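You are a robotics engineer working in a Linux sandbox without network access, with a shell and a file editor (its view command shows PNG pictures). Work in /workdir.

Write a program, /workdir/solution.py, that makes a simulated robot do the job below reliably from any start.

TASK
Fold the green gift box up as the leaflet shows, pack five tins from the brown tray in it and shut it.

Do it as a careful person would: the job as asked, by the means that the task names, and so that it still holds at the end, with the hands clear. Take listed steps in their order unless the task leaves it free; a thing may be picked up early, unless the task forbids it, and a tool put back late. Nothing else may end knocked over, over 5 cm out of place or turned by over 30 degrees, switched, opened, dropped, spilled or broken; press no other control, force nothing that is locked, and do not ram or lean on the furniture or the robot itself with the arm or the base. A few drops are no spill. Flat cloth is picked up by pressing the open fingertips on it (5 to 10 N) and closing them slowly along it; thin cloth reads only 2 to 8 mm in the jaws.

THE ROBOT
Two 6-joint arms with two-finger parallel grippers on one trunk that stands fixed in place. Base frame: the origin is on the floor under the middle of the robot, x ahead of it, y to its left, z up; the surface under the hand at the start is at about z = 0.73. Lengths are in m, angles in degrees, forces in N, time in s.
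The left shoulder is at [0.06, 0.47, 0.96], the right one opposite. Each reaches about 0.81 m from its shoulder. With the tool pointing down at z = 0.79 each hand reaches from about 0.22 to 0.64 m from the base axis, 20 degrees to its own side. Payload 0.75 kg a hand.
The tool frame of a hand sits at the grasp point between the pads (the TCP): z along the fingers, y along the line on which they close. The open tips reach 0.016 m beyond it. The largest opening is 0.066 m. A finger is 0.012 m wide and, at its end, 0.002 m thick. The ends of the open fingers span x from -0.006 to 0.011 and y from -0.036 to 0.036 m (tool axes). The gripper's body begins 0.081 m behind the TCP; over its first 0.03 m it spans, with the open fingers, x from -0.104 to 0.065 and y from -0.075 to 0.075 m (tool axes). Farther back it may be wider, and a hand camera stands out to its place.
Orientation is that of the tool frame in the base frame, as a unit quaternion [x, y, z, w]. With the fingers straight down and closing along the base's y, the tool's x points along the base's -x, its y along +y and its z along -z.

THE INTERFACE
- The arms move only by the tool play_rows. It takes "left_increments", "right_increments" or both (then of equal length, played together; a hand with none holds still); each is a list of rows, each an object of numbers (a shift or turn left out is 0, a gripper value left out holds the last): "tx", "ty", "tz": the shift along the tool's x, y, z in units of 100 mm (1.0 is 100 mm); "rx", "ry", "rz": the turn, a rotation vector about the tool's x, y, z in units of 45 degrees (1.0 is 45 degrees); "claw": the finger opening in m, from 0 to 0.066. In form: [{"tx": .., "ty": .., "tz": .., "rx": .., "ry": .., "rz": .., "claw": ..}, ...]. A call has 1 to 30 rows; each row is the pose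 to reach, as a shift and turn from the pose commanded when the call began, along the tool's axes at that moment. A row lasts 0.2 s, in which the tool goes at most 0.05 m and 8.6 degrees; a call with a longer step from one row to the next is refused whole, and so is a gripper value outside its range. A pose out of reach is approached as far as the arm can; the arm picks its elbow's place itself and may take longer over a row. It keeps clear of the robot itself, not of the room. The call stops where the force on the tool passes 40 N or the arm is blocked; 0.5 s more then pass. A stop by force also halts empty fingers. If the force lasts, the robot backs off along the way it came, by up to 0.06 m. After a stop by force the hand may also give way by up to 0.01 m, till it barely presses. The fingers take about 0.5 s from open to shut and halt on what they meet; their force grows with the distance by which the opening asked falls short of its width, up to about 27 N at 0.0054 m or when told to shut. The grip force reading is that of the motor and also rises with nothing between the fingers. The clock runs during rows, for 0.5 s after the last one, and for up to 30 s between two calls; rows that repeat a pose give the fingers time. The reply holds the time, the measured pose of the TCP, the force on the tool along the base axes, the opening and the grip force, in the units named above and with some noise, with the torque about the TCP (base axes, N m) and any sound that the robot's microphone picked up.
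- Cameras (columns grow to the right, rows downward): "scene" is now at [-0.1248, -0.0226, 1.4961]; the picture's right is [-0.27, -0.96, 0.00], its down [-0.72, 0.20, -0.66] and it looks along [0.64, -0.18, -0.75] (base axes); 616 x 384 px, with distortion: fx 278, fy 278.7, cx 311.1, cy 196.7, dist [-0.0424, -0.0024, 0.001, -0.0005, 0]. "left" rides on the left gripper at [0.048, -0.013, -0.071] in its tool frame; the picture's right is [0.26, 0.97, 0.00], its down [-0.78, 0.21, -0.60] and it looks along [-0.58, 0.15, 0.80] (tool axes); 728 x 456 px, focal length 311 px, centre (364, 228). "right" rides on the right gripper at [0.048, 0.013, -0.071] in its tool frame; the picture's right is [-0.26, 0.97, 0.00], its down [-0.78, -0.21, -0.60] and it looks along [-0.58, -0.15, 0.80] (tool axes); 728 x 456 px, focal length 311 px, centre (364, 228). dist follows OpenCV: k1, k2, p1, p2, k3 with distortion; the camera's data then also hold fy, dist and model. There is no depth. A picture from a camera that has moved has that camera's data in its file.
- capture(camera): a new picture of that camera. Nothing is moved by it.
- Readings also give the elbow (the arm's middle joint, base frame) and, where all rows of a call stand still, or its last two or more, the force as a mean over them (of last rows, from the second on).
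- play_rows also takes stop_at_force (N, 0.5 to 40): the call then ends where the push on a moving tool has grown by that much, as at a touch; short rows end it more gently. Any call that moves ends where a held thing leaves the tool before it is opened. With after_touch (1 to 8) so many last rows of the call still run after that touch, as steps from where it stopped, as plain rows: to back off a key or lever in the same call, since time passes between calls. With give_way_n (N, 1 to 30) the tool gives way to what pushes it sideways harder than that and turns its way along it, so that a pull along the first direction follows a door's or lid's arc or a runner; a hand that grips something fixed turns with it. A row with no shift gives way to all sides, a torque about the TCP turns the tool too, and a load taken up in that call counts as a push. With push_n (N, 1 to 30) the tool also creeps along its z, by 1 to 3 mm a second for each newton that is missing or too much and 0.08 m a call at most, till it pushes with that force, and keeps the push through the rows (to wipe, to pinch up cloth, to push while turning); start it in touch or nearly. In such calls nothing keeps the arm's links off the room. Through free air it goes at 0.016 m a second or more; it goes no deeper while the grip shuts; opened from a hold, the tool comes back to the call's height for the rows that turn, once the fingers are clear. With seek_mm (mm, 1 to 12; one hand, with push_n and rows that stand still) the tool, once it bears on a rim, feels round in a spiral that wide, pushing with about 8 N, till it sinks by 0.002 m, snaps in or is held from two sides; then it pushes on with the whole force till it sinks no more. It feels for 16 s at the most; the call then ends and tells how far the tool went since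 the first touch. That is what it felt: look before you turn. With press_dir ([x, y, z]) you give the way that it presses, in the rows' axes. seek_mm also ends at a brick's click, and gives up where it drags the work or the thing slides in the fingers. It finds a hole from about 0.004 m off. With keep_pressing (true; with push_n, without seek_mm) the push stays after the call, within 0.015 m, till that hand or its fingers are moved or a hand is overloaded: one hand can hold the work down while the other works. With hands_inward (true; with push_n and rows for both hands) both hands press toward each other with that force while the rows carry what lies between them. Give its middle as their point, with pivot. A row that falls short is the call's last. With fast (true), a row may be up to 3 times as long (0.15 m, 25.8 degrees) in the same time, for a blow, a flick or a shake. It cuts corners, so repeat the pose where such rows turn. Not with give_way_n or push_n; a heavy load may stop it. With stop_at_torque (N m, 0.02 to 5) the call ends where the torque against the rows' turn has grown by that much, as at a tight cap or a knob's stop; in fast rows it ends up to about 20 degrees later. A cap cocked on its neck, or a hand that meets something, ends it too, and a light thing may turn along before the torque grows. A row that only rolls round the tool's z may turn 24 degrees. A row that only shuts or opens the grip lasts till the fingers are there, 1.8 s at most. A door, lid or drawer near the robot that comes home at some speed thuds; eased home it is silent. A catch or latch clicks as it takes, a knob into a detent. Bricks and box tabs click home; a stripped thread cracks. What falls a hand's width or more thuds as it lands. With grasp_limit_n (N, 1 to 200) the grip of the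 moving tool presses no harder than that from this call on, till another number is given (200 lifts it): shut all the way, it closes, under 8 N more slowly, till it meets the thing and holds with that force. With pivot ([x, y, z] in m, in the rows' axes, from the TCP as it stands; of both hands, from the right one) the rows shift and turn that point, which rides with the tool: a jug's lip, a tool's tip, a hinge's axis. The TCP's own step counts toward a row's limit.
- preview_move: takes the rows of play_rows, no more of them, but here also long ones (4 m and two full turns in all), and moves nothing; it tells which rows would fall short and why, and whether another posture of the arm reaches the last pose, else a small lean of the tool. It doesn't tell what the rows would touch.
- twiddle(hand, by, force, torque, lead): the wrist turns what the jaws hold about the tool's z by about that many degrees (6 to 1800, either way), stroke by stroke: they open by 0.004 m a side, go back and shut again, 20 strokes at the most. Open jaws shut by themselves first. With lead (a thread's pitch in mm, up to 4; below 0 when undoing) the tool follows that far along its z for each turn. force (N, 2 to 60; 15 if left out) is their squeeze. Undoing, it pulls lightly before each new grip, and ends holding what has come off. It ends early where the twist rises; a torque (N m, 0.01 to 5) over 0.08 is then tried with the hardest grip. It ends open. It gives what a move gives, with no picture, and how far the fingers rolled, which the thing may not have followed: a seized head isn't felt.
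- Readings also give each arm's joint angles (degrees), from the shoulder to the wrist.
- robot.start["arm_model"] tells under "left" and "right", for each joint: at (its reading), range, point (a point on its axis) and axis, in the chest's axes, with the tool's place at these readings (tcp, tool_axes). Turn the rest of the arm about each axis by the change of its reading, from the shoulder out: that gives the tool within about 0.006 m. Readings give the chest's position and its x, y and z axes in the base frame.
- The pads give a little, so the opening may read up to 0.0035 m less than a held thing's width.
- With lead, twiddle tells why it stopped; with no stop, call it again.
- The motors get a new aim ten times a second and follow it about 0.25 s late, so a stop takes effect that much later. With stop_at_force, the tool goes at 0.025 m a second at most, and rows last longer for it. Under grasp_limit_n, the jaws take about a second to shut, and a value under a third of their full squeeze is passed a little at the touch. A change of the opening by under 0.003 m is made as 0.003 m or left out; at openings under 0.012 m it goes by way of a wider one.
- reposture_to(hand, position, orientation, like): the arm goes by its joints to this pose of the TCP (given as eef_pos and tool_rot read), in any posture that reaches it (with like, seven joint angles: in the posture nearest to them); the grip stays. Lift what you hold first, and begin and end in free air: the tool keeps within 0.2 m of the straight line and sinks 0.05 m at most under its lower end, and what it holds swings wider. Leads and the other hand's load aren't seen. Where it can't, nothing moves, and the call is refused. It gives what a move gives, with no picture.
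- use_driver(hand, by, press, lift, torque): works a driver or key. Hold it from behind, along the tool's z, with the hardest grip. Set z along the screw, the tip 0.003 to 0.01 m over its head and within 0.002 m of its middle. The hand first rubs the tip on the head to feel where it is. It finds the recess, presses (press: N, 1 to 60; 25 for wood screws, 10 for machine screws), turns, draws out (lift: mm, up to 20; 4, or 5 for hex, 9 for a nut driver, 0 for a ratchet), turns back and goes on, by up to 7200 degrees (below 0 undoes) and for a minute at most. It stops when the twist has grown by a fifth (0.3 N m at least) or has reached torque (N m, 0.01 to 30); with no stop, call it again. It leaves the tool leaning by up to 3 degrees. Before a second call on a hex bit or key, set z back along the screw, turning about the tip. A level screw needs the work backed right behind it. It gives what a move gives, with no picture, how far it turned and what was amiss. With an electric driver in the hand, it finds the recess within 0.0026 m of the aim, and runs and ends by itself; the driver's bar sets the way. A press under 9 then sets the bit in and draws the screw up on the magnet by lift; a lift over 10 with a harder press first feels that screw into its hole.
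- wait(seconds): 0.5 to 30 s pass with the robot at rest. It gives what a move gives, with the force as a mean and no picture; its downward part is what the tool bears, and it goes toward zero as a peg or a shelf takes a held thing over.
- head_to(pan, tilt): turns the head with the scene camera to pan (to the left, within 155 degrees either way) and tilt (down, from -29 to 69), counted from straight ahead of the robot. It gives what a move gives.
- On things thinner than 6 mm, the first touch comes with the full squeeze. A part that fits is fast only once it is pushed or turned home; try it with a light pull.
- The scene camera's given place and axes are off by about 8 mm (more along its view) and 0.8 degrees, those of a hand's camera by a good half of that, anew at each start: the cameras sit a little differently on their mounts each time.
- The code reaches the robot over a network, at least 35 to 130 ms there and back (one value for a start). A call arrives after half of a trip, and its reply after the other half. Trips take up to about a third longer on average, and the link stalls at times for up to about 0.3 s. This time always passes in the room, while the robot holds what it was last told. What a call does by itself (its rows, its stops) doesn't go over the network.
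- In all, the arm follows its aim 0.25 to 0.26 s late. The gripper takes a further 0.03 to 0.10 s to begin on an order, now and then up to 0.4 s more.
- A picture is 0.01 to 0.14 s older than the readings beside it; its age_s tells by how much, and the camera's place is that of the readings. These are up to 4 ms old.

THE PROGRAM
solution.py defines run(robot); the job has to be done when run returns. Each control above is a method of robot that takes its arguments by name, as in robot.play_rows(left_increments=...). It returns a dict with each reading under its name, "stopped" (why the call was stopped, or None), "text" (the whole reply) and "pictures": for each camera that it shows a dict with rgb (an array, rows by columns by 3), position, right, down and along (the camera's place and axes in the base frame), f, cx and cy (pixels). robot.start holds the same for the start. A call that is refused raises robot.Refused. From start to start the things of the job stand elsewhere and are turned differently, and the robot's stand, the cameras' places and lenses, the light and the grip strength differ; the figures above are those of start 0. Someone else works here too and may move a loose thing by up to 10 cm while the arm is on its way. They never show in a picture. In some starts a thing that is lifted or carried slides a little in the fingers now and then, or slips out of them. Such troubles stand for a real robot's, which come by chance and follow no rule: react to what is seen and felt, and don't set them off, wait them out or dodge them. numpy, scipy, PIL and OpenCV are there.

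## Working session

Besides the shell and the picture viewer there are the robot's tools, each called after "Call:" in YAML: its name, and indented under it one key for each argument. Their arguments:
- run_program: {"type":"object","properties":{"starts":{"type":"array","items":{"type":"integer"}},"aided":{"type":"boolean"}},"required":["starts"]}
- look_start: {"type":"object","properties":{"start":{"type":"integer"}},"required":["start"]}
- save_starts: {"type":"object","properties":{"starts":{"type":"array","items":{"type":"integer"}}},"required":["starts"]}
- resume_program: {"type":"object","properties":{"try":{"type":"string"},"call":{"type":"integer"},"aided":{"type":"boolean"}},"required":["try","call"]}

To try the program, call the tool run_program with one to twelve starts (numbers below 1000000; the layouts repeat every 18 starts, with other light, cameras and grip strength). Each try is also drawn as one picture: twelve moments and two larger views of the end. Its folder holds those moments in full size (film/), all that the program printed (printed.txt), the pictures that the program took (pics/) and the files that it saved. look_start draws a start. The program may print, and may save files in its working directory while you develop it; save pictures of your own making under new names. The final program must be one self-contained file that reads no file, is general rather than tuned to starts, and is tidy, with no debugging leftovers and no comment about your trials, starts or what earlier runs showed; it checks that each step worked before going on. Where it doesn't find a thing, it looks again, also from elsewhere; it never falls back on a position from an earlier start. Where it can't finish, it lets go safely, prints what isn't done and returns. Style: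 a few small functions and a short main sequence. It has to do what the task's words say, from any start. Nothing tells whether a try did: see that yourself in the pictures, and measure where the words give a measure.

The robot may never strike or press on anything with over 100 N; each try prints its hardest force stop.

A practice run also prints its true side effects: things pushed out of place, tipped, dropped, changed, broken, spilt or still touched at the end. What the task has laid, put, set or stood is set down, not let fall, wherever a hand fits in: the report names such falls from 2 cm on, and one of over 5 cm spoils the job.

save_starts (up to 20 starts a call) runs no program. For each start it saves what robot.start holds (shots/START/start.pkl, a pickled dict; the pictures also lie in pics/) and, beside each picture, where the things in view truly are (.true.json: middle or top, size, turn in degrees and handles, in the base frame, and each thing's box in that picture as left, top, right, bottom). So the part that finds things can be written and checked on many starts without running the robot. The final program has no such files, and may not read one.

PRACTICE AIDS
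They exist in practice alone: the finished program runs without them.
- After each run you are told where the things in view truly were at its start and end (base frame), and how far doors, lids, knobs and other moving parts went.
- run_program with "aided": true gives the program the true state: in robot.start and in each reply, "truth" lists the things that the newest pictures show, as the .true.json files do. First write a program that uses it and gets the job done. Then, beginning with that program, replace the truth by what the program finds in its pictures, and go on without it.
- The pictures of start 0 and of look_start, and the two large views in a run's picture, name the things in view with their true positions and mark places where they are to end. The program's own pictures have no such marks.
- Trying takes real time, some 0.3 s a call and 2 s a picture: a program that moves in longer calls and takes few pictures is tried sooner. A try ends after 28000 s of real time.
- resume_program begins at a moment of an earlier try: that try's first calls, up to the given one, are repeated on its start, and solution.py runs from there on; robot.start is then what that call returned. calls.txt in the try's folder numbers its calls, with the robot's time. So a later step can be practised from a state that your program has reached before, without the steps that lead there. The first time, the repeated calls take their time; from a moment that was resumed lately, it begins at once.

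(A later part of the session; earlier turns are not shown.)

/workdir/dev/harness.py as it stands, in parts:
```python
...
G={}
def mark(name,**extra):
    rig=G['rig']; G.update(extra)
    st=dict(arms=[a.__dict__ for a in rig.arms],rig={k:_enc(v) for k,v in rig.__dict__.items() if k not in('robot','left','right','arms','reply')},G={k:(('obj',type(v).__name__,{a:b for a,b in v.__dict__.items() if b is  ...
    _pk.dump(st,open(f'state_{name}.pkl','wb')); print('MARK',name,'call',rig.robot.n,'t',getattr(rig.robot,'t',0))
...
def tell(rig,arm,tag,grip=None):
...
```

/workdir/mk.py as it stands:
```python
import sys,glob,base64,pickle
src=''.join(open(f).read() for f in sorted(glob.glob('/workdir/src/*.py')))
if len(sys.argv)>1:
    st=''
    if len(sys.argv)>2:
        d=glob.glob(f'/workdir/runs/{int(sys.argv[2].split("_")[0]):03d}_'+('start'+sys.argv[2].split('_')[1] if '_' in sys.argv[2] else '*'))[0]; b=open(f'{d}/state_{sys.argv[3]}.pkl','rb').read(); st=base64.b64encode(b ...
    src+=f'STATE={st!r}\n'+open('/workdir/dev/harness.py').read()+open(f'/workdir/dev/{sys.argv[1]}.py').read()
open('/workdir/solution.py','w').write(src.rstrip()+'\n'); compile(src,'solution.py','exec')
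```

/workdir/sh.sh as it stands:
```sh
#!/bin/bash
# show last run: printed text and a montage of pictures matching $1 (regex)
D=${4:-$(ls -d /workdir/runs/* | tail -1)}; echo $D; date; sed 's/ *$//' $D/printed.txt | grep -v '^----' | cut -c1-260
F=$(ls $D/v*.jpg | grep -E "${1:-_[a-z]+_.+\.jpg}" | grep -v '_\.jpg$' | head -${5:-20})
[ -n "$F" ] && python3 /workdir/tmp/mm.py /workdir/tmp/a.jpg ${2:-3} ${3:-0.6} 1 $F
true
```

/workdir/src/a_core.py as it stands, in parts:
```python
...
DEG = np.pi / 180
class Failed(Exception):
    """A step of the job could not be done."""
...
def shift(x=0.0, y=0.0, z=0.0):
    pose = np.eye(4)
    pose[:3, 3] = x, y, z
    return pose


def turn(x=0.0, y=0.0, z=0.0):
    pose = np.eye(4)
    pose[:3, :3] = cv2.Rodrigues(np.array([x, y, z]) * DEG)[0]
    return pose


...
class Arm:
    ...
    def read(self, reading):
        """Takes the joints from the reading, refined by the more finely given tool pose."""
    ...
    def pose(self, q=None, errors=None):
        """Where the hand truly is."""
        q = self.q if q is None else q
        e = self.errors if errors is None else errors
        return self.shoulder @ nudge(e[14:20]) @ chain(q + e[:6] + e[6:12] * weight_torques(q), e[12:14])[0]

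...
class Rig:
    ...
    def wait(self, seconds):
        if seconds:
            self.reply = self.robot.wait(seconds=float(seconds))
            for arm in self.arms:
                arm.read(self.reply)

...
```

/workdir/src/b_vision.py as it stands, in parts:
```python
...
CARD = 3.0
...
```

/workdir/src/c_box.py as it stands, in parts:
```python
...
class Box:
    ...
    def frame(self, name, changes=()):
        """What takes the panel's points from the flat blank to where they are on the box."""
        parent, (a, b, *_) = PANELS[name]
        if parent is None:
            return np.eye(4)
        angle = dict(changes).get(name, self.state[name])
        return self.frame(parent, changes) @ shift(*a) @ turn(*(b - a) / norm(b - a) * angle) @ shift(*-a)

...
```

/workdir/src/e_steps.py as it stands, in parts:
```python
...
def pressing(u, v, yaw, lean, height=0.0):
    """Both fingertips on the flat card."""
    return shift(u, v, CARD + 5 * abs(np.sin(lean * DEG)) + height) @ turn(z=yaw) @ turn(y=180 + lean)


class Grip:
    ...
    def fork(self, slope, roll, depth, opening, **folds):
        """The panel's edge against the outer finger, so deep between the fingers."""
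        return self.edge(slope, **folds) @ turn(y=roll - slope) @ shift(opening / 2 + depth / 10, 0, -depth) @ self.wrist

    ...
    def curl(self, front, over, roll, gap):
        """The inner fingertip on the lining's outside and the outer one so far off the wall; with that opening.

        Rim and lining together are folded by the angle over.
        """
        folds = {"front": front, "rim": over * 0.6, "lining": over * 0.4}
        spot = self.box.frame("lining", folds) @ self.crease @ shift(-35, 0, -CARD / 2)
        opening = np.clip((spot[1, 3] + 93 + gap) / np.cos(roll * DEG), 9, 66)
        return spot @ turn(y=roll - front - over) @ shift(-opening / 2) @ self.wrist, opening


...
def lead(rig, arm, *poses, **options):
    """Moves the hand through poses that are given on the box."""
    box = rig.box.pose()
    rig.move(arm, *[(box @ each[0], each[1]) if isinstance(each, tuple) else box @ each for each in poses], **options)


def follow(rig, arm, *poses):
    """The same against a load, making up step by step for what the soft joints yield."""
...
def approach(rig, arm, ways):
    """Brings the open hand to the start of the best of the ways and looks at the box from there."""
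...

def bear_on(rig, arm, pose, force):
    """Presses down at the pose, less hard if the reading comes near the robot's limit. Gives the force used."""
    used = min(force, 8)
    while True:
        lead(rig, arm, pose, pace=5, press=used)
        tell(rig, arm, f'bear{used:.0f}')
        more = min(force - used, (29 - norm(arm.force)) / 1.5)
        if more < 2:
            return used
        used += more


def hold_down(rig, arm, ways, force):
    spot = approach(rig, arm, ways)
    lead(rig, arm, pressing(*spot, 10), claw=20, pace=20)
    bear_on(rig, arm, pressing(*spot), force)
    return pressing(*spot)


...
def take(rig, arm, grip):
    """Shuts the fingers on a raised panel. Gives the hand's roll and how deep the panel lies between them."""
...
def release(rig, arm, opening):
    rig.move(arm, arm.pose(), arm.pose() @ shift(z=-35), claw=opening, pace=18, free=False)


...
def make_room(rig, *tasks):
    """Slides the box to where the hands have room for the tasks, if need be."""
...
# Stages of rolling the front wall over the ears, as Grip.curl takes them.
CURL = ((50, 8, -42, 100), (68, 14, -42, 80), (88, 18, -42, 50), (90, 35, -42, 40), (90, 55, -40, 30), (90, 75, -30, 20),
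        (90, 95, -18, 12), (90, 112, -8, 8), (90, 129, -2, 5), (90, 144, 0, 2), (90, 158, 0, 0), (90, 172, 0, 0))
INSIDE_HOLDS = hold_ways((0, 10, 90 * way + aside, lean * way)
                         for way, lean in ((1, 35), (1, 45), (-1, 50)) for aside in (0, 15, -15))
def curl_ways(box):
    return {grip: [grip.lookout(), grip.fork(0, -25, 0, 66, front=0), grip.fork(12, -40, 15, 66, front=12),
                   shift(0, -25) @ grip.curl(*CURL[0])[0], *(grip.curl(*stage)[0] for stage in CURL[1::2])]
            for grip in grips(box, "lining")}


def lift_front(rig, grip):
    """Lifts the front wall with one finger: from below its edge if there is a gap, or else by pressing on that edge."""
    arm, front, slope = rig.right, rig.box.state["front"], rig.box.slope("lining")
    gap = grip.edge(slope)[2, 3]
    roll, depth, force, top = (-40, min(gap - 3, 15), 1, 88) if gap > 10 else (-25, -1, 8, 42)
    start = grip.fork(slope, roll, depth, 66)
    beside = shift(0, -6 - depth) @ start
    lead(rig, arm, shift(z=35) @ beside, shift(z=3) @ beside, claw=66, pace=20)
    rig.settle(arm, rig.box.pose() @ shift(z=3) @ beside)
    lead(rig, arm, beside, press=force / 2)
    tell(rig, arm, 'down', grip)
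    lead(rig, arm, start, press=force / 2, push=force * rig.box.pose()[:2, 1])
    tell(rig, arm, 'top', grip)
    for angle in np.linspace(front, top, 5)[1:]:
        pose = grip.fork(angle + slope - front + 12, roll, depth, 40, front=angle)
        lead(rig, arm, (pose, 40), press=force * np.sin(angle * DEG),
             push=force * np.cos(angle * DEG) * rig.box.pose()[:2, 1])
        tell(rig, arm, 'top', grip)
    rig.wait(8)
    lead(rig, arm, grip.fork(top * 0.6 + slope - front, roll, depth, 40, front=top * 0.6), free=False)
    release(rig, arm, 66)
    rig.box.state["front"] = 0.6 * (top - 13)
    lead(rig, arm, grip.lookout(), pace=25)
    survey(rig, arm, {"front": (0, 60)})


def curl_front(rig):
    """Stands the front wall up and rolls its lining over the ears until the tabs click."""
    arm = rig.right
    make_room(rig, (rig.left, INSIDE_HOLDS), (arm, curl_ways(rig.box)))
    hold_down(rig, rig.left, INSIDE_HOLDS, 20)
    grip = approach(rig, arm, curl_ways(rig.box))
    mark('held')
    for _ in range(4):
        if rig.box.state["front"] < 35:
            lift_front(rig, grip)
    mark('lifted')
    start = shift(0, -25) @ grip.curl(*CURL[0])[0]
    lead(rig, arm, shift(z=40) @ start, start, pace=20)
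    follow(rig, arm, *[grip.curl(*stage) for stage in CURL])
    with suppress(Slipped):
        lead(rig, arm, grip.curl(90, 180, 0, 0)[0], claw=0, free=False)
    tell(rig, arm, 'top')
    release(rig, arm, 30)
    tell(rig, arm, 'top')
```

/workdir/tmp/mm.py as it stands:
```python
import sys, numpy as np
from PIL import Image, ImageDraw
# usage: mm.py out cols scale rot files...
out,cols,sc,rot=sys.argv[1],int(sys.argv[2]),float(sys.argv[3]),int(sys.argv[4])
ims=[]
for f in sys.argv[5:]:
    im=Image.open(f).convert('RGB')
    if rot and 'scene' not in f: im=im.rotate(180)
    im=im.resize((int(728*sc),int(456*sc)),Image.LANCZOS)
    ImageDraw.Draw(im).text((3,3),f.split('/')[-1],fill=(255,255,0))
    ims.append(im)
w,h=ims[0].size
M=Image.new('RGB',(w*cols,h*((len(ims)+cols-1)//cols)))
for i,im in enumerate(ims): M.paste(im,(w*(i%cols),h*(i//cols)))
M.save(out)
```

```bash
cd /workdir && ./sh.sh 'top|curl' 5 0.4 '' 30
```

```text
/workdir/runs/035_start15
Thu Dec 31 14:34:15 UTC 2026
SLIDE [316.2 226.8   6.8] -> [378.   78.5  32.5]
 choose left 2  room 20.0 [-0. 52. 56.]
 298 see [316.1 227.4   6.7] err [-4.9 -2.6  0.7] mis [0.1 0.1]
  299 in     [[-11.9, 30.2], [5.1, 33.4]] w 17.3 g 0.0 F [ 2 -1  3]
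 305 see [374.8  76.8  32.2] err [-2.2 -2.2  0.2] mis [0.1 0.2]
 choose left 8 (0, 10, -105, -50) room 12.0 [ 75. -25. -52.]
 308 see [375.   76.3  32.1] err [-2.  -2.7  0.1] mis [0.1 0.3]
  310 bear8  [-11, 14, 8, -1, 1, 1] w 20.2 g 0.1 F [-3  3 13]
  311 bear18 [-9, 14, 7, 1, 1, 1] w 20.2 g 0.0 F [-2  3 25]
  312 bear20 [-7, 13, 7, 3, 0, 1] w 20.2 g 0.0 F [-5  3 27]
 choose right 28  room 10.0 [-15.  37.  32.]
 315 see [374.2  77.7  32.2] err [-2.8 -1.3  0.2] mis [0.5 0.4]
MARK held call 315 t 554.9
  320 down   [[-51.4, 2.8], [7.8, 30.8]] w 65.5 g 0.0 F [-2 -2  8]
  322 top    [[-46.5, 3.0], [13.4, 30.6]] w 66.0 g 0.1 F [  3 -14  10]
  324 top    [[13.7, 31.9], [49.5, 49.6]] w 40.1 g 0.1 F [ 6  7 -8]
  326 top    [[16.3, 42.2], [52.3, 59.6]] w 40.1 g 0.1 F [ 5  4 -8]
  328 top    [[20.0, 53.8], [56.1, 71.1]] w 40.1 g 0.1 F [-1  0 -8]
  330 top    [[26.8, 63.9], [63.1, 80.9]] w 40.1 g 0.1 F [ 0  0 -6]
 336 see [364.   94.1  30.4] err [-3.  -1.9  0.4] mis [0.3 0.3] front=1/0
  341 down   [[-52.7, 3.8], [7.2, 31.6]] w 66.0 g 0.0 F [2 1 3]
  343 top    [[-45.4, 3.1], [14.7, 30.3]] w 66.0 g 0.5 F [  5 -11   2]
  345 top    [[-17.0, 35.0], [19.6, 52.4]] w 40.6 g 2.2 F [ 9  2 -7] front=13 rim=11 lining=10
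  347 top    [[-7.0, 43.5], [29.4, 60.7]] w 40.3 g 1.2 F [ 5  1 -8] front=22 rim=11 lining=10
  349 top    [[6.3, 53.6], [42.7, 70.6]] w 40.2 g 1.4 F [ 1 -2 -8] front=32 rim=10 lining=9
  351 top    [[15.0, 63.4], [51.5, 80.3]] w 40.2 g 0.9 F [ 1 -1 -8] front=40 rim=9 lining=8
 357 see [355.5 110.7  28.5] err [-3.5 -1.3  0.5] mis [0.6 0.3] front=22/21
  362 down   [[-51.6, 32.1], [-1.2, 74.6]] w 65.9 g 0.1 F [-4 -3  5]
  364 top    [[-28.7, 31.0], [21.7, 73.6]] w 66.0 g 0.1 F [-6 -7  4]
  366 top    [[-5.9, 59.9], [24.9, 85.8]] w 40.2 g 0.8 F [ 0  0 -8] front=42 rim=4 lining=3
  368 top    [[13.2, 75.9], [44.2, 101.6]] w 40.3 g 0.7 F [ 1 -2 -8] front=58 rim=5 lining=3
  370 top    [[37.5, 87.2], [68.5, 112.8]] w 40.3 g 0.6 F [-3 -5 -3] front=76 rim=5 lining=3 nfe=86
  372 top    [[62.8, 94.6], [93.7, 120.2]] w 40.2 g 0.2 F [ -6 -10   4] front=91 rim=6 lining=5 nfe=91 ffe=91
 378 see [355.7 111.   28.5] err [-3.3 -2.   0.5] mis [0.4 0.3] front=52/51
MARK lifted call 378 t 640.4
  380 f[0. 0. 0.] [-12, -151, 77, 2, -2, 1] w 62.0 g 0.0 F [-6 -6  5]
             front=55
  382 f[-1. -0. -0.] [-14, -120, 88, 1, -1, -2] w 65.9 g 0.0 F [ 1 -1 -7]
             front=74
  384 f[-2. -1.  1.] [-14, -89, 93, 1, -4, -1] w 65.8 g 0.0 F [-7 -9  4]
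             front=91 rim=5 lining=4 nfe=91 ffe=91
  386 f[-2. -1.  2.] [-12, -76, 90, 3, -4, 1] w 65.8 g 0.1 F [ -6 -11   6]
  387 f[-2. -1.  1.] [-12, -74, 90, 3, -2, 1] w 65.6 g 0.1 F [-4 -8  4]
             front=94 rim=13 lining=11 nfe=113 ffe=108
  389 f[-3. -1.  1.] [-12, -64, 84, 3, -3, 4] w 66.0 g 0.0 F [-3 -9  6]
  390 f[-3. -1. -1.] [-13, -63, 83, 1, -2, 2] w 65.9 g 0.1 F [-1 -7  5]
             front=94 rim=29 lining=13 nfe=114 ffe=109
  392 f[-3.  0. -2.] [-16, -54, 70, -1, 1, 1] w 66.0 g 0.1 F [-3 -9  6]
             front=94 rim=51 lining=13 nfe=115 ffe=111
  394 f[-2.  1. -3.] [-16, -51, 62, -1, 1, 6] w 56.5 g 0.1 F [ -7 -19  15]
  395 f[-1.  3. -7.] [-16, -51, 61, -1, 1, 6] w 56.6 g 0.1 F [ -4 -14  15]
  396 f[  1.   6. -10.] [-16, -51, 60, -1, 1, 4] w 56.5 g 0.0 F [ -7 -17  18]
             front=94 rim=53 lining=29 ns=82 nfe=115 fs=82 ffe=115
  398 f[  2.   7. -10.] [-11, -47, 58, 4, 5, 13] w 49.0 g 0.1 F [ -9 -21  20]
  399 f[  2.   8. -10.] [-11, -48, 57, 4, 5, 12] w 48.8 g 0.1 F [ -9 -21  20]
  400 f[  3.   7. -10.] [-11, -48, 57, 4, 5, 12] w 49.0 g 0.1 F [ -6 -14  19]
             front=93 rim=51 lining=40 ns=83 nfe=115 fs=83 ffe=115
EXC run:1287 > experiment:1336 > curl_front:1206 > follow:920 > lead:911 > move:274 > _traced:1273 > play:255 <run_path>.Failed: the right arm: stopped in row 1 (right hand): the force on the tool passed its limit at 40 N (the readings are from after the stop)
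                                                                                                                                                                                                                                                                    
```

View /workdir/runs/035_start15/film.png

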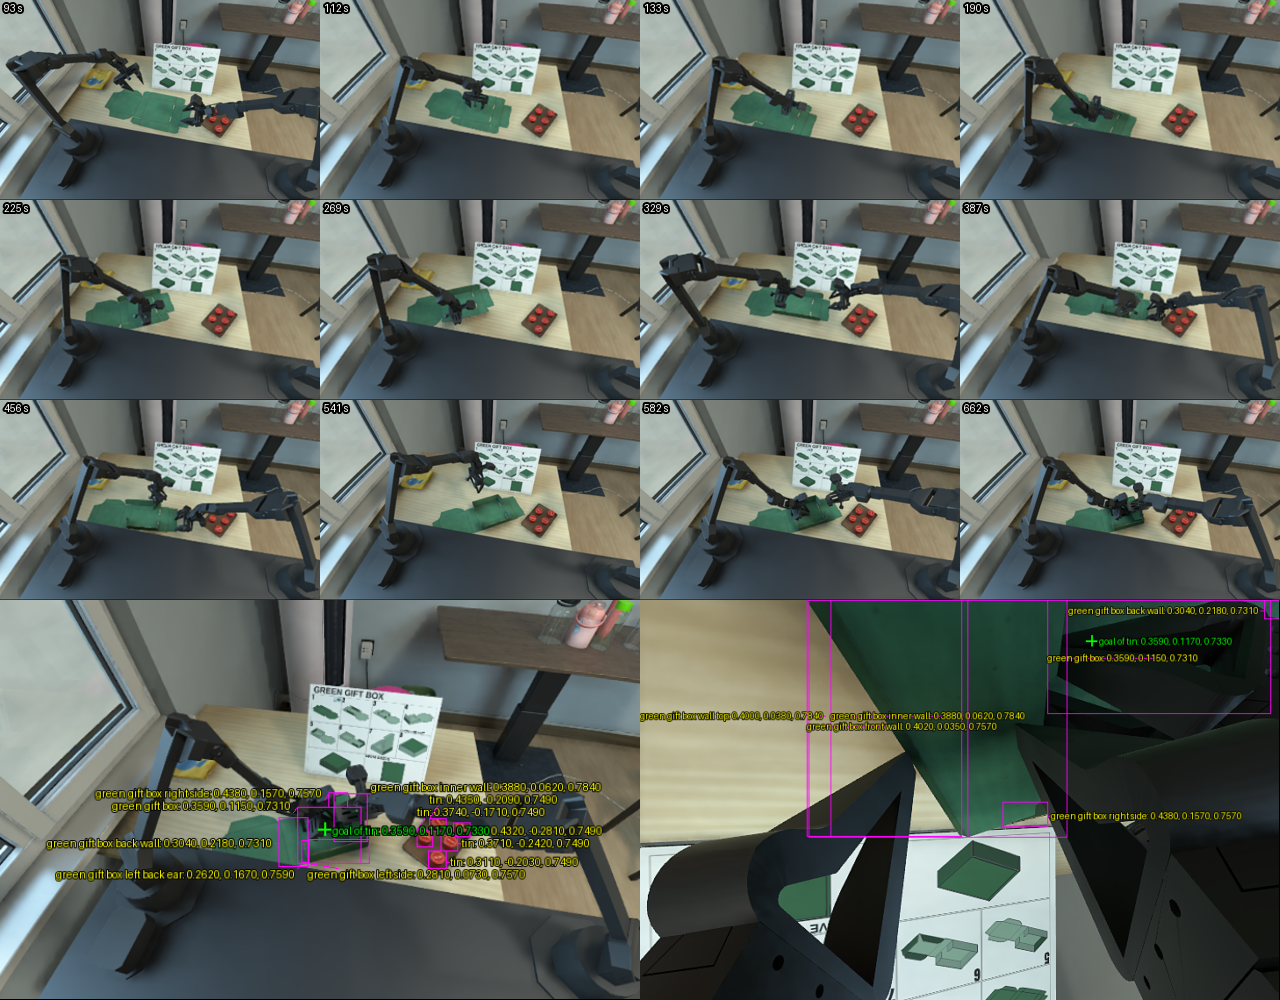

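```bash
cd /workdir && cat > dev/x11.py <<'E'
def curl2(grip,front,rim,lining,roll,gap):
    spot=grip.box.frame("lining",dict(front=front,rim=rim,lining=lining))@grip.crease@shift(-37,0,-CARD/2)
    opening=np.clip(min((spot[1,3]+93+gap)/np.cos(roll*DEG),(spot[2,3]-12)/max(np.sin(-roll*DEG),1e-3)),9,66)
    return spot@turn(y=roll-front-rim-lining)@shift(-opening/2)@grip.wrist,opening
def experiment(rig):
    G['snaps']=('rolled','over','top','curl')
    arm = rig.right
    make_room(rig, (rig.left, INSIDE_HOLDS), (arm, curl_ways(rig.box)))
    hold_down(rig, rig.left, INSIDE_HOLDS, 18)
    grip = approach(rig, arm, curl_ways(rig.box))
    take(rig, arm, grip)
    follow(rig, arm, *[grip.fork(80 + front / 7, front / 7 - 10, 18, 2, front=front) for front in (15, 35, 55, 70)])
    rig.wait(5)
    lead(rig, arm, grip.fork(85, -5, 18, 2, front=35), free=False)
    release(rig, arm, 40)
    S=((35,10,42,-42,200),(50,14,50,-42,200),(65,15,56,-42,40),(78,16,64,-34,30),(86,17,78,-18,12),(88,17,95,-8,8),(89,17,112,-2,5),(90,22,122,0,2),(90,36,122,0,0),(90,50,122,0,0))
    start=shift(0,-25,0)@curl2(grip,*S[0])[0]
    lead(rig,arm,shift(z=40)@start,start,pace=20,claw=curl2(grip,*S[0])[1])
    follow(rig,arm,*[curl2(grip,*s) for s in S])
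    with suppress(Slipped): lead(rig, arm, curl2(grip,90,90,90,0,0)[0], claw=0, free=False)
    tell(rig,arm,'top')
    rig.wait(3); tell(rig,arm,'top')
    with suppress(Slipped): lead(rig, arm, curl2(grip,90,90,90,8,0)[0], claw=0, press=15)
    tell(rig,arm,'top')
    release(rig, arm, 30)
    tell(rig, arm, 'top')
E
python3 mk.py x11 28 lining
```

```text
resume 028_start15 340
```

Call:
resume_program:
  try: "028_start15"
  call: 340
  aided: true

```text
start 15: the program ran to its end; ended at 673 s after 71 calls; force stops 0; side effects: tea box inner is still touched; picture: runs/036_start15/film.png
truly, at the start (base frame, m): green gift box middle [0.392, 0.157, 0.731], turned -4.0 degrees; tin middle [0.371, -0.242, 0.749], turned 58.0 degrees; green gift box inside top [0.392, 0.159, 0.733], turned -4.0 degrees; tin middle [0.374, -0.171, 0.749], turned 83.0 degrees; tin middle [0.435, -0.209, 0.749], turned 33.0 degrees; tin middle [0.311, -0.203, 0.749], turned 108.0 degrees; tin middle [0.432, -0.281, 0.749], turned 8.0 degrees; brown tray middle [0.388, -0.216, 0.737], turned 58.0 degrees; green gift box front wall middle [0.383, 0.041, 0.731], turned to -0.0 degrees (shut 90.0, open 0.0); green gift box wall top middle [0.381, 0.012, 0.731], turned to -0.0 degrees (shut 90.0, open 0.0); green gift box left front ear middle [0.272, 0.048, 0.731], turned to -0.0 degrees (shut 90.0, open 0.0); green gift box inner wall middle [0.379, -0.015, 0.731], turned to 0.0 degrees (shut 90.0, open 0.0); green gift box left side middle [0.28, 0.165, 0.731], turned to 0.0 degrees (shut 90.0, open 0.0); green gift box right front ear middle [0.495, 0.032, 0.731], turned to -0.0 degrees (shut 90.0, open 0.0); green gift box right side middle [0.503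, 0.149, 0.731], turned to 0.0 degrees (shut 90.0, open 0.0); green gift box back wall middle [0.4, 0.274, 0.731], turned to -0.0 degrees (shut 90.0, open 0.0)
truly, at the end (base frame, m): green gift box middle [0.385, 0.067, 0.732], turned 30.0 degrees; tin middle [0.371, -0.242, 0.749], turned 58.0 degrees; green gift box inside top [0.384, 0.069, 0.733], turned 30.0 degrees; tin middle [0.374, -0.171, 0.749], turned 83.0 degrees; tin middle [0.435, -0.209, 0.749], turned 33.0 degrees; tin middle [0.311, -0.203, 0.749], turned 108.0 degrees; tin middle [0.432, -0.281, 0.749], turned 8.0 degrees; green gift box inner wall middle [0.423, 0.0, 0.784], turned to 76.3 degrees (shut 90.0, open 0.0); green gift box wall top middle [0.436, -0.022, 0.783], turned to 32.8 degrees (shut 90.0, open 0.0); green gift box front wall middle [0.433, -0.018, 0.756], turned to 75.9 degrees (shut 90.0, open 0.0); green gift box left front ear middle [0.377, -0.04, 0.76], turned to 87.1 degrees (shut 90.0, open 0.0); green gift box right side middle [0.463, 0.111, 0.757], turned to 83.3 degrees (shut 90.0, open 0.0); green gift box back wall middle [0.327, 0.169, 0.732], turned to -0.0 degrees (shut 90.0, open 0.0); green gift box right front ear middle [0.482, 0.019, 0.76], turned to 87.1 degrees (shut 90.0, open 0.0); green gift box left back ear middle [0.286, 0.116, 0.76], turned to 83.2 degrees (shut 90.0, open 0.0); green gift box left side middle [0.307, 0.023, 0.757], turned to 83.3 degrees (shut 90.0, open 0.0)
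truly, parts that move: green gift box front wall turns from 90 (shut) to 0 (open) degrees: -0 at the start, -0 to 91.4 on the way, 75.9 at the end; green gift box wall top turns from 90 (shut) to 0 (open) degrees: -0 at the start, -0 to 59.9 on the way, 32.8 at the end; green gift box left front ear turns from 90 (shut) to 0 (open) degrees: -0 at the start, -0 to 95 on the way, 87.1 at the end; green gift box inner wall turns from 90 (shut) to 0 (open) degrees: 0 at the start, 0 to 124.6 on the way, 76.3 at the end; green gift box left side turns from 90 (shut) to 0 (open) degrees: 0 at the start, 0 to 87.8 on the way, 83.3 at the end; green gift box right front ear turns from 90 (shut) to 0 (open) degrees: -0 at the start, -0 to 100 on the way, 87.1 at the end; green gift box right side turns from 90 (shut) to 0 (open) degrees: 0 at the start, 0 to 87.8 on the way, 83.3 at the end; green gift box back wall turns from 90 (shut) to 0 (open) degrees: -0 at the start, -0 to -0 on the way, -0 at the end
                                                                                                                                                                                                                                                                                                                                                                                                                                                                                                                                                                                                                                                                                                                                                                                                                                                                                                                                                                                                                                                                                                                                                                                                                                                                                                                                                                                                                                        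                                                                                                                                                                                                                                                                                                                                                                                                                                                                                                                                                                                                                                                                                                                                                                                                                                                                                                                                                                                                                                                                                                                                                          .
```

```bash
cd /workdir && ./sh.sh 'top' 4 0.5 | tail -n +12
```

```text
 choose right 28  room 10.0 [-15.  37.  31.]
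 359 see [382.4  70.   31.8] err [-3.6 -1.   0.8] mis [0.8 0.8]
  363 in     [[-26.7, 25.9], [-3.1, 31.4]] w 24.2 g 0.2 F [-2 -3  2]
  365 f[0. 0. 0.] [-18, -150, 44, -3, -2, -5] w 1.9 g 31.0 F [ 4  2 -8]
  366 f[0. 0. 2.] [-18, -149, 46, -3, -1, -3] w 1.9 g 31.2 F [  0  -1 -10]
             front=14 lining=57
  368 f[1. 1. 3.] [-18, -140, 63, -3, -2, -3] w 1.9 g 31.4 F [  3   1 -12]
             front=34 lining=40
  370 f[2. 2. 4.] [-18, -123, 78, -3, -1, -3] w 1.9 g 30.6 F [  0   0 -11]
             front=56 lining=25
  372 f[2. 3. 4.] [-16, -108, 85, -1, -1, -2] w 1.9 g 30.7 F [-10 -16  -5]
             front=71 rim=5 lining=14
  378 f[0. 0. 0.] [-15, -142, 74, 0, 0, 0] w 65.8 g 0.2 F [10  4 -8]
             front=39 lining=39
  380 f[-0. -0. -0.] [-15, -118, 82, 0, -3, 0] w 65.8 g 0.0 F [ 3  0 -7]
             front=53
  382 f[ 0.  1. -0.] [-14, -91, 83, 1, -2, 1] w 61.7 g 0.1 F [-6 -6  2]
             front=68 rim=13 lining=52
  384 f[ 0.  1. -1.] [-15, -71, 75, 0, -2, 0] w 65.8 g 0.0 F [ 1 -2 -4]
             front=76 rim=16 lining=65 nfe=86 ffe=86
  386 f[ 0.  2. -1.] [-15, -54, 61, 0, 3, 0] w 50.8 g 0.8 F [-6 -8  5]
             front=88 rim=18 lining=73 nfe=89 ffe=96
  388 f[ 0.  1. -1.] [-15, -51, 56, 0, 6, 7] w 44.8 g 0.2 F [-10 -13  12]
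  389 f[ 1.  2. -4.] [-15, -51, 55, 0, 5, 5] w 45.0 g 0.2 F [ -7 -10  13]
  390 f[ 2.  2. -7.] [-15, -52, 53, 0, 5, 4] w 45.2 g 1.0 F [-4 -3 12]
             front=91 rim=18 lining=82 nfe=94 fs=81 ffe=99
  392 f[ 3.  2. -8.] [-15, -57, 43, 0, 3, 5] w 37.6 g 0.7 F [-6 -7 14]
  393 f[  4.   2. -10.] [-15, -58, 41, 0, 2, 3] w 37.6 g 1.1 F [-4 -1 13]
             front=90 rim=20 lining=102 ns=82 nfe=90 fs=82 ffe=90
  395 f[  4.   2. -10.] [-15, -63, 38, 0, 1, 7] w 32.2 g 16.1 F [-9 -8 17]
  396 f[  5.   4. -10.] [-14, -66, 35, 1, 0, 4] w 29.5 g 2.4 F [-4 -2 14]
             front=89 rim=25 lining=112 ns=84 nfe=90 fs=84 ffe=90
  398 f[  6.   4. -10.] [-11, -71, 33, 4, 0, 8] w 23.2 g 14.6 F [-6 -3 19]
  399 f[  6.   5. -10.] [-11, -73, 30, 4, -1, 5] w 21.4 g 4.5 F [-4 -2 13]
             front=90 rim=36 lining=123 ns=87 nfe=90 fs=87 ffe=90
  402 f[  5.   4. -10.] [-13, -78, 22, 2, 1, 0] w 15.5 g 13.7 F [ 4 11  2]
             front=90 rim=42 lining=124 ns=87 nfe=90 fs=87 ffe=90
  405 top    [-12, -85, 21, 3, -1, 4] w 8.3 g 25.4 F [-2 -3  3] front=91 rim=56 lining=123 ns=88 nfe=90 fs=88 ffe=90
  407 top    [-12, -85, 21, 3, -1, 4] w 8.2 g 24.2 F [2 3 5] front=90 rim=59 lining=121 ns=88 nfe=90 fs=88 ffe=90
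  409 top    [-15, -86, 20, 0, -3, 3] w 9.1 g 28.2 F [-1 -5 13] front=90 rim=60 lining=120 ns=88 nfe=90 fs=88 ffe=90
  411 top    [-25, -75, 58, 4, -4, 7] w 30.1 g 0.0 F [ 7  9 -6] front=76 rim=33 lining=76 ns=83 nfe=87 fs=83 ffe=87
                                                                                                                                                                                                                                                                    
```

```bash
cd /workdir && python3 - <<'E'
p='src/e_steps.py'; s=open(p).read()
s=s.replace('''        folds = {"front": front, "rim": over * 0.6, "lining": over * 0.4}
''','''        rim = min(0.8 * over, 90)
        folds = {"front": front, "rim": rim, "lining": over - rim}
''')
s=s.replace("opening = np.clip((spot[1, 3] + 93 + gap)","opening = np.clip((spot[1, 3] + 93 + (90 - front) / 2 + gap)")
a=s.index("CURL = ("); b=s.index("INSIDE_HOLDS =")
s=s[:a]+'''CURL = ((50, 8, -42, 100), (68, 14, -42, 80), (88, 18, -42, 50), (89, 35, -42, 40), (87, 55, -40, 30), (81, 72, -32, 22),
        (79, 90, -20, 14), (79, 108, -10, 9), (81, 125, -3, 5), (85, 142, 0, 2), (89, 158, 0, 0), (90, 172, 0, 0))
'''+s[b:]
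s=s.replace('''def bear_on(rig, arm, pose, force):''','''def bear_on(rig, arm, pose, force, push=(0, 0)):''')
s=s.replace('''        lead(rig, arm, pose, pace=5, press=used)
''','''        lead(rig, arm, pose, pace=5, press=used, push=np.multiply(push, used > 8))
''')
s=s.replace('''def hold_down(rig, arm, ways, force):''','''def hold_down(rig, arm, ways, force, push=(0, 0)):''').replace("bear_on(rig, arm, pressing(*spot), force)","bear_on(rig, arm, pressing(*spot), force, push)")
s=s.replace("hold_down(rig, rig.left, INSIDE_HOLDS, 20)","hold_down(rig, rig.left, INSIDE_HOLDS, 20, push=-4 * rig.box.pose()[:2, 1])")
s=s.replace("grip.fork(0, -25, 0, 66, front=0)","grip.fork(0, -12, 0, 40, front=0)")
s=s.replace('''    roll, depth, force, top = (-40, min(gap - 3, 15), 1, 88) if gap > 10 else (-25, -1, 8, 42)
    start = grip.fork(slope, roll, depth, 66)
''','''    roll, depth, opening, force, top = (-40, min(gap - 3, 15), 66, 1, 86) if gap > 10 else (-12, 0, 40, 8, 42)
    start = grip.fork(slope, roll, depth, opening)
''').replace("shift(z=3) @ beside, claw=66, pace=20)","shift(z=3) @ beside, claw=opening, pace=20)")
s=s.replace("pose = grip.fork(angle + slope - front + 12, roll, depth, 40, front=angle)","pose = grip.fork(angle + slope - front + 10, roll, depth, 40, front=angle)")
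open(p,'w').write(s)
E
python3 mk.py x10 28 ears
```

```text
resume 028_start15 295
```

Call:
resume_program:
  try: "028_start15"
  call: 295
  aided: true

```text
start 15: the program ran to its end; ended at 684 s after 139 calls; force stops 0; side effects: tea box is still touched; picture: runs/037_start15/film.png
truly, at the start (base frame, m): green gift box middle [0.392, 0.157, 0.731], turned -4.0 degrees; tin middle [0.371, -0.242, 0.749], turned 58.0 degrees; green gift box inside top [0.392, 0.159, 0.733], turned -4.0 degrees; tin middle [0.374, -0.171, 0.749], turned 83.0 degrees; tin middle [0.435, -0.209, 0.749], turned 33.0 degrees; tin middle [0.311, -0.203, 0.749], turned 108.0 degrees; tin middle [0.432, -0.281, 0.749], turned 8.0 degrees; brown tray middle [0.388, -0.216, 0.737], turned 58.0 degrees; green gift box front wall middle [0.383, 0.041, 0.731], turned to -0.0 degrees (shut 90.0, open 0.0); green gift box wall top middle [0.381, 0.012, 0.731], turned to -0.0 degrees (shut 90.0, open 0.0); green gift box left front ear middle [0.272, 0.048, 0.731], turned to -0.0 degrees (shut 90.0, open 0.0); green gift box inner wall middle [0.379, -0.015, 0.731], turned to 0.0 degrees (shut 90.0, open 0.0); green gift box left side middle [0.28, 0.165, 0.731], turned to 0.0 degrees (shut 90.0, open 0.0); green gift box right front ear middle [0.495, 0.032, 0.731], turned to -0.0 degrees (shut 90.0, open 0.0); green gift box right side middle [0.503, 0.149, 0.731], turned to 0.0 degrees (shut 90.0, open 0.0); green gift box back wall middle [0.4, 0.274, 0.731], turned to -0.0 degrees (shut 90.0, open 0.0)
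truly, at the end (base frame, m): green gift box middle [0.344, 0.144, 0.731], turned 26.0 degrees; tin middle [0.371, -0.242, 0.749], turned 58.0 degrees; green gift box inside top [0.343, 0.145, 0.733], turned 26.0 degrees; tin middle [0.374, -0.171, 0.749], turned 83.0 degrees; tin middle [0.435, -0.209, 0.749], turned 33.0 degrees; tin middle [0.311, -0.203, 0.749], turned 108.0 degrees; tin middle [0.432, -0.281, 0.749], turned 8.0 degrees; green gift box left front ear middle [0.329, 0.035, 0.76], turned to 83.1 degrees (shut 90.0, open 0.0); green gift box front wall middle [0.395, 0.039, 0.732], turned to 0.8 degrees (shut 90.0, open 0.0); green gift box right front ear middle [0.441, 0.089, 0.762], turned to 82.6 degrees (shut 90.0, open 0.0); green gift box wall top middle [0.408, 0.014, 0.732], turned to -0.6 degrees (shut 90.0, open 0.0); green gift box right side middle [0.426, 0.184, 0.756], turned to 78.7 degrees (shut 90.0, open 0.0); green gift box left side middle [0.263, 0.104, 0.756], turned to 82.1 degrees (shut 90.0, open 0.0); green gift box inner wall middle [0.42, -0.012, 0.732], turned to -0.7 degrees (shut 90.0, open 0.0); green gift box left back ear middle [0.248, 0.199, 0.76], turned to 83.2 degrees (shut 90.0, open 0.0); green gift box back wall middle [0.293, 0.249, 0.732], turned to 0.0 degrees (shut 90.0, open 0.0)
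truly, parts that move: green gift box front wall turns from 90 (shut) to 0 (open) degrees: -0 at the start, -0 to 11.9 on the way, 0.8 at the end; green gift box wall top turns from 90 (shut) to 0 (open) degrees: -0 at the start, -0.6 to 12.5 on the way, -0.6 at the end; green gift box left front ear turns from 90 (shut) to 0 (open) degrees: -0 at the start, -0 to 86.7 on the way, 83.1 at the end; green gift box inner wall turns from 90 (shut) to 0 (open) degrees: 0 at the start, -0.7 to 11.5 on the way, -0.7 at the end; green gift box left side turns from 90 (shut) to 0 (open) degrees: 0 at the start, 0 to 88.3 on the way, 82.1 at the end; green gift box right front ear turns from 90 (shut) to 0 (open) degrees: -0 at the start, -0 to 83.2 on the way, 82.6 at the end; green gift box right side turns from 90 (shut) to 0 (open) degrees: 0 at the start, 0 to 79.2 on the way, 78.7 at the end; green gift box back wall turns from 90 (shut) to 0 (open) degrees: -0 at the start, -0.1 to -0 on the way, 0 at the end
                                                                                                                                                                                                                                                                                                                                                                                                                                                                                                                                                                                                                                                                                                                                                                                                                                                                                                                                                                                                                                                                                                                                                                                                                                                                                                                                                                                                                                 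                                                                                                                                                                                                                                                                                                                                                                                                                                                                                                                                                                                                                                                                                                                                                                                                                                                                                                                                                                                                                                                                                                                                                                 .
```

```bash
cd /workdir && ./sh.sh 'top' 4 0.5 | tail -n +8
```

```text
 choose left 8 (0, 10, -105, -50) room 10.0 [ 69. -23. -48.]
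 308 see [371.3  85.   34.5] err [-1.7 -3.   0.5] mis [0.1 0.2]
  310 bear8  [-11, 15, 8, -1, 2, 1] w 20.2 g 0.1 F [-4  2 14]
  311 bear18 [-9, 13, 7, 0, 0, 1] w 20.2 g 0.0 F [-3  3 19]
  312 bear20 [-8, 11, 8, 2, -1, 1] w 20.2 g 0.0 F [ 0  3 24]
 choose right 28  room 9.0 [-13.  38.  28.]
 315 see [370.2  86.3  34.6] err [-2.8 -1.7  0.6] mis [0.8 0.4] far front ear=79/83
MARK held call 315 t 554.4
  320 down   [[-51.6, 3.2], [-12.5, 11.6]] w 40.0 g 0.0 F [2 1 4]
  322 top    [[-45.6, 2.6], [-4.9, 11.0]] w 41.6 g 5.3 F [  2 -18   9] ffe=83
  324 top    [[-26.2, 27.8], [14.2, 36.4]] w 41.3 g 4.1 F [ 7 -6 -6] front=7 rim=8 lining=7 ffe=83
  326 top    [[-14.9, 42.4], [24.1, 50.7]] w 40.0 g 0.0 F [ 4 -1 -6] ffe=83
  328 top    [[20.2, 51.4], [59.1, 60.0]] w 40.0 g 0.1 F [ 0 -1 -7] ffe=83
  330 top    [[26.1, 61.3], [65.2, 69.7]] w 40.0 g 0.1 F [ 1 -1 -7] ffe=83
 336 see [360.9 100.9  33.1] err [-3.1 -1.1  0.1] mis [0.4 0.2] front=0/1 far front ear=78/83
      CHEAT [360.2 101.1  33. ]
  343 down   [[-53.6, 2.3], [-14.6, 10.5]] w 39.8 g 0.1 F [0 1 9]
  345 top    [[-43.2, 2.8], [-2.5, 11.0]] w 41.5 g 4.8 F [ 6 -8  6]
  347 top    [[-27.9, 30.4], [12.5, 38.6]] w 41.2 g 3.4 F [ 7 -6 -6] front=8 rim=8 lining=8
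  349 top    [[16.6, 38.7], [55.5, 47.2]] w 40.0 g 0.0 F [ 0  2 -7]
  351 top    [[17.0, 51.2], [56.1, 59.4]] w 40.0 g 0.0 F [ 0  0 -7]
  353 top    [[22.5, 62.5], [61.7, 70.5]] w 40.0 g 0.1 F [ 0  0 -7]
 359 see [352.1 114.5  30.9] err [-2.9 -1.5  0.9] mis [0.4 0.2] front=0/0 near side=78/81
  364 down   [[-52.9, 2.3], [-14.0, 10.5]] w 39.8 g 0.0 F [-1 -1  6]
  366 top    [[-44.6, 2.7], [-3.8, 11.0]] w 41.6 g 5.2 F [ -3 -20   7] ns=81
  368 top    [[-25.6, 30.3], [14.7, 38.7]] w 41.2 g 4.0 F [ 5 -6 -6] front=7 rim=9 lining=8 ns=81
  370 top    [[15.8, 39.8], [54.8, 48.2]] w 40.0 g 0.0 F [ 0  0 -7] ns=81
  372 top    [[16.4, 52.4], [55.4, 60.7]] w 40.0 g 0.1 F [ 0  0 -7] ns=81
  374 top    [[22.4, 62.7], [61.5, 70.8]] w 40.0 g 0.1 F [ 0  0 -7] ns=81
 380 see [345.  129.7  28.8] err [-3.  -1.3  0.8] mis [0.3 0.3] front=0/0 near side=78/81
  385 down   [[-52.8, 4.5], [-13.7, 12.8]] w 40.0 g 0.1 F [0 1 2]
  387 top    [[-42.9, 3.1], [-2.4, 11.4]] w 41.4 g 4.3 F [ -1 -19   5] ns=81
  389 top    [[-29.0, 30.5], [11.4, 38.9]] w 41.3 g 4.5 F [ 6 -5 -5] front=7 rim=10 lining=9 ns=81
  391 top    [[-23.8, 43.8], [16.3, 52.2]] w 41.0 g 3.3 F [ 4 -7 -5] front=12 rim=12 lining=12 ns=81
  393 top    [[15.1, 53.4], [54.1, 61.7]] w 40.0 g 0.0 F [-1 -1 -7] ns=81
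  395 top    [[20.0, 64.3], [59.1, 72.3]] w 40.0 g 0.1 F [ 0  0 -7] ns=81
 401 see [340.5 142.1  26.6] err [-3.5 -1.9  0.6] mis [0.5 0.3] front=0/1 near side=78/81
MARK lifted call 401 t 657.9
  403 f[0. 0. 0.] [-13, -149, 77, 1, 0, 1] w 66.0 g 0.1 F [-6 -6  5]
             ns=81
  405 f[-0. -0. -0.] [-14, -121, 89, 1, -2, -1] w 66.0 g 0.1 F [ 1  0 -7]
             ns=81
  407 f[-1. -0.  0.] [-16, -83, 94, -1, 2, 0] w 66.0 g 0.0 F [-6 -8  3]
             ns=81
  409 f[-0. -1.  0.] [-14, -74, 89, 1, -2, 0] w 66.0 g 0.0 F [-6 -8  3]
             ns=81
  411 f[-1. -0.  0.] [-14, -65, 82, 1, -1, 0] w 66.0 g 0.0 F [-4 -8  5]
             ns=81
  413 f[-1. -0.  0.] [-15, -64, 75, 0, 1, 0] w 66.0 g 0.1 F [ 0 -1 -6]
             ns=81
  415 f[-1. -0.  0.] [-17, -61, 64, -2, 1, -1] w 55.0 g 0.0 F [ -7 -12   2]
             ns=81
  417 f[-0. -0.  0.] [-16, -58, 51, 0, 1, -1] w 49.4 g 0.1 F [ -6 -13   3]
             ns=81
  419 f[-0. -1.  1.] [-15, -61, 39, 0, -1, -1] w 42.5 g 0.1 F [ -6 -13   1]
             ns=81
  421 f[-0. -0.  1.] [-13, -65, 29, 2, -2, 0] w 33.7 g 0.1 F [ -6 -15   2]
             ns=81
  423 f[-1. -1.  1.] [-11, -70, 26, 4, 1, 4] w 22.8 g 0.2 F [0 3 5]
  424 f[-2. -2.  0.] [-11, -70, 26, 4, 0, 4] w 22.8 g 0.2 F [2 0 5]
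  425 f[-3. -3. -0.] [-11, -73, 25, 5, -3, 3] w 22.8 g 0.7 F [3 3 6]
             ns=85
  427 f[-4. -4. -1.] [-9, -86, 21, 6, -8, 2] w 15.0 g 0.2 F [12 16  0]
  428 f[-5. -3. -2.] [-9, -86, 21, 6, -8, 2] w 15.1 g 0.5 F [7 2 1]
  429 f[-5. -2. -3.] [-9, -85, 21, 6, -7, 2] w 15.2 g 1.1 F [9 4 3]
             ns=88 nfe=76
  432 top    [-9, -90, 23, 6, -2, 5] w 0.0 g 23.1 F [ 8 17 -6] ns=86 nfe=87
  434 top    [-21, -73, 58, 3, 3, 3] w 30.0 g 0.1 F [ 7 16 -5] ns=82
MARK curl call 434 t 684.3
                                                                                                                                                                                                                                                                    
```

```bash
cd /workdir && python3 - <<'E'
p='src/e_steps.py'; s=open(p).read()
a=s.index("    for angle in np.linspace(front, top, 5)[1:]:"); b=s.index("    rig.wait(8)")
s=s[:a]+'''    arc = [(grip.fork(angle + slope - front + 10, roll, depth, 40, front=angle), 40) for angle in np.linspace(front, top, 5)[1:]]
    lead(rig, arm, *arc, pace=8 + 3 * force, press=force * 0.3, push=force * rig.box.pose()[:2, 1])
    tell(rig, arm, 'top', grip)
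'''+s[b:]
s=s.replace('''    mark('lifted')
''','''    mark('lifted')
    if rig.box.state["front"] < 35:
        raise Failed("the front wall does not come up")
''').replace("(-12, 0, 40, 8, 42)","(-20, 0, 40, 8, 42)")
open(p,'w').write(s)
E
python3 mk.py x10 28 ears
```

```text
resume 028_start15 295
```

Call:
resume_program:
  try: "028_start15"
  call: 295
  aided: true

```text
start 15: the program ran to its end; ended at 685 s after 121 calls; force stops 0; side effects: tea box inner is still touched; picture: runs/038_start15/film.png
truly, at the start (base frame, m): green gift box middle [0.392, 0.157, 0.731], turned -4.0 degrees; tin middle [0.371, -0.242, 0.749], turned 58.0 degrees; green gift box inside top [0.392, 0.159, 0.733], turned -4.0 degrees; tin middle [0.374, -0.171, 0.749], turned 83.0 degrees; tin middle [0.435, -0.209, 0.749], turned 33.0 degrees; tin middle [0.311, -0.203, 0.749], turned 108.0 degrees; tin middle [0.432, -0.281, 0.749], turned 8.0 degrees; brown tray middle [0.388, -0.216, 0.737], turned 58.0 degrees; green gift box front wall middle [0.383, 0.041, 0.731], turned to -0.0 degrees (shut 90.0, open 0.0); green gift box wall top middle [0.381, 0.012, 0.731], turned to -0.0 degrees (shut 90.0, open 0.0); green gift box left front ear middle [0.272, 0.048, 0.731], turned to -0.0 degrees (shut 90.0, open 0.0); green gift box inner wall middle [0.379, -0.015, 0.731], turned to 0.0 degrees (shut 90.0, open 0.0); green gift box left side middle [0.28, 0.165, 0.731], turned to 0.0 degrees (shut 90.0, open 0.0); green gift box right front ear middle [0.495, 0.032, 0.731], turned to -0.0 degrees (shut 90.0, open 0.0); green gift box right side middle [0.503, 0.149, 0.731], turned to 0.0 degrees (shut 90.0, open 0.0); green gift box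 back wall middle [0.4, 0.274, 0.731], turned to -0.0 degrees (shut 90.0, open 0.0)
truly, at the end (base frame, m): green gift box middle [0.343, 0.123, 0.731], turned 25.0 degrees; tin middle [0.371, -0.242, 0.749], turned 58.0 degrees; green gift box inside top [0.342, 0.125, 0.733], turned 25.0 degrees; tin middle [0.374, -0.171, 0.749], turned 83.0 degrees; tin middle [0.435, -0.209, 0.749], turned 33.0 degrees; tin middle [0.311, -0.203, 0.749], turned 108.0 degrees; tin middle [0.432, -0.281, 0.749], turned 8.0 degrees; green gift box wall top middle [0.383, 0.037, 0.784], turned to 32.7 degrees (shut 90.0, open 0.0); green gift box inner wall middle [0.373, 0.06, 0.779], turned to 83.0 degrees (shut 90.0, open 0.0); green gift box front wall middle [0.383, 0.038, 0.757], turned to 84.3 degrees (shut 90.0, open 0.0); green gift box left front ear middle [0.326, 0.017, 0.76], turned to 88.7 degrees (shut 90.0, open 0.0); green gift box right front ear middle [0.435, 0.069, 0.76], turned to 88.7 degrees (shut 90.0, open 0.0); green gift box right side middle [0.424, 0.161, 0.757], turned to 83.7 degrees (shut 90.0, open 0.0); green gift box left side middle [0.262, 0.085, 0.757], turned to 83.7 degrees (shut 90.0, open 0.0); green gift box left back ear middle [0.248, 0.18, 0.759], turned to 83.2 degrees (shut 90.0, open 0.0); green gift box back wall middle [0.293, 0.229, 0.731], turned to -0.0 degrees (shut 90.0, open 0.0)
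truly, parts that move: green gift box front wall turns from 90 (shut) to 0 (open) degrees: -0 at the start, -0 to 94.1 on the way, 84.3 at the end; green gift box wall top turns from 90 (shut) to 0 (open) degrees: -0 at the start, -0.1 to 57.6 on the way, 32.7 at the end; green gift box left front ear turns from 90 (shut) to 0 (open) degrees: -0 at the start, -0 to 113.2 on the way, 88.7 at the end; green gift box inner wall turns from 90 (shut) to 0 (open) degrees: 0 at the start, 0 to 121.8 on the way, 83 at the end; green gift box left side turns from 90 (shut) to 0 (open) degrees: 0 at the start, 0 to 87.7 on the way, 83.7 at the end; green gift box right front ear turns from 90 (shut) to 0 (open) degrees: -0 at the start, -0 to 108.4 on the way, 88.7 at the end; green gift box right side turns from 90 (shut) to 0 (open) degrees: 0 at the start, 0 to 87.7 on the way, 83.7 at the end; green gift box back wall turns from 90 (shut) to 0 (open) degrees: -0 at the start, -0.1 to -0 on the way, -0 at the end
                                                                                                                                                                                                                                                                                                                                                                                                                                                                                                                                                                                                                                                                                                                                                                                                                                                                                                                                                                                                                                                                                                                                                                                                                                                                                                                                                                                                                                 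                                                                                                                                                                                                                                                                                                                                                                                                                                                                                                                                                                                                                                                                                                                                                                                                                                                                                                                                                                                                                                                                                                                                                                 .
```

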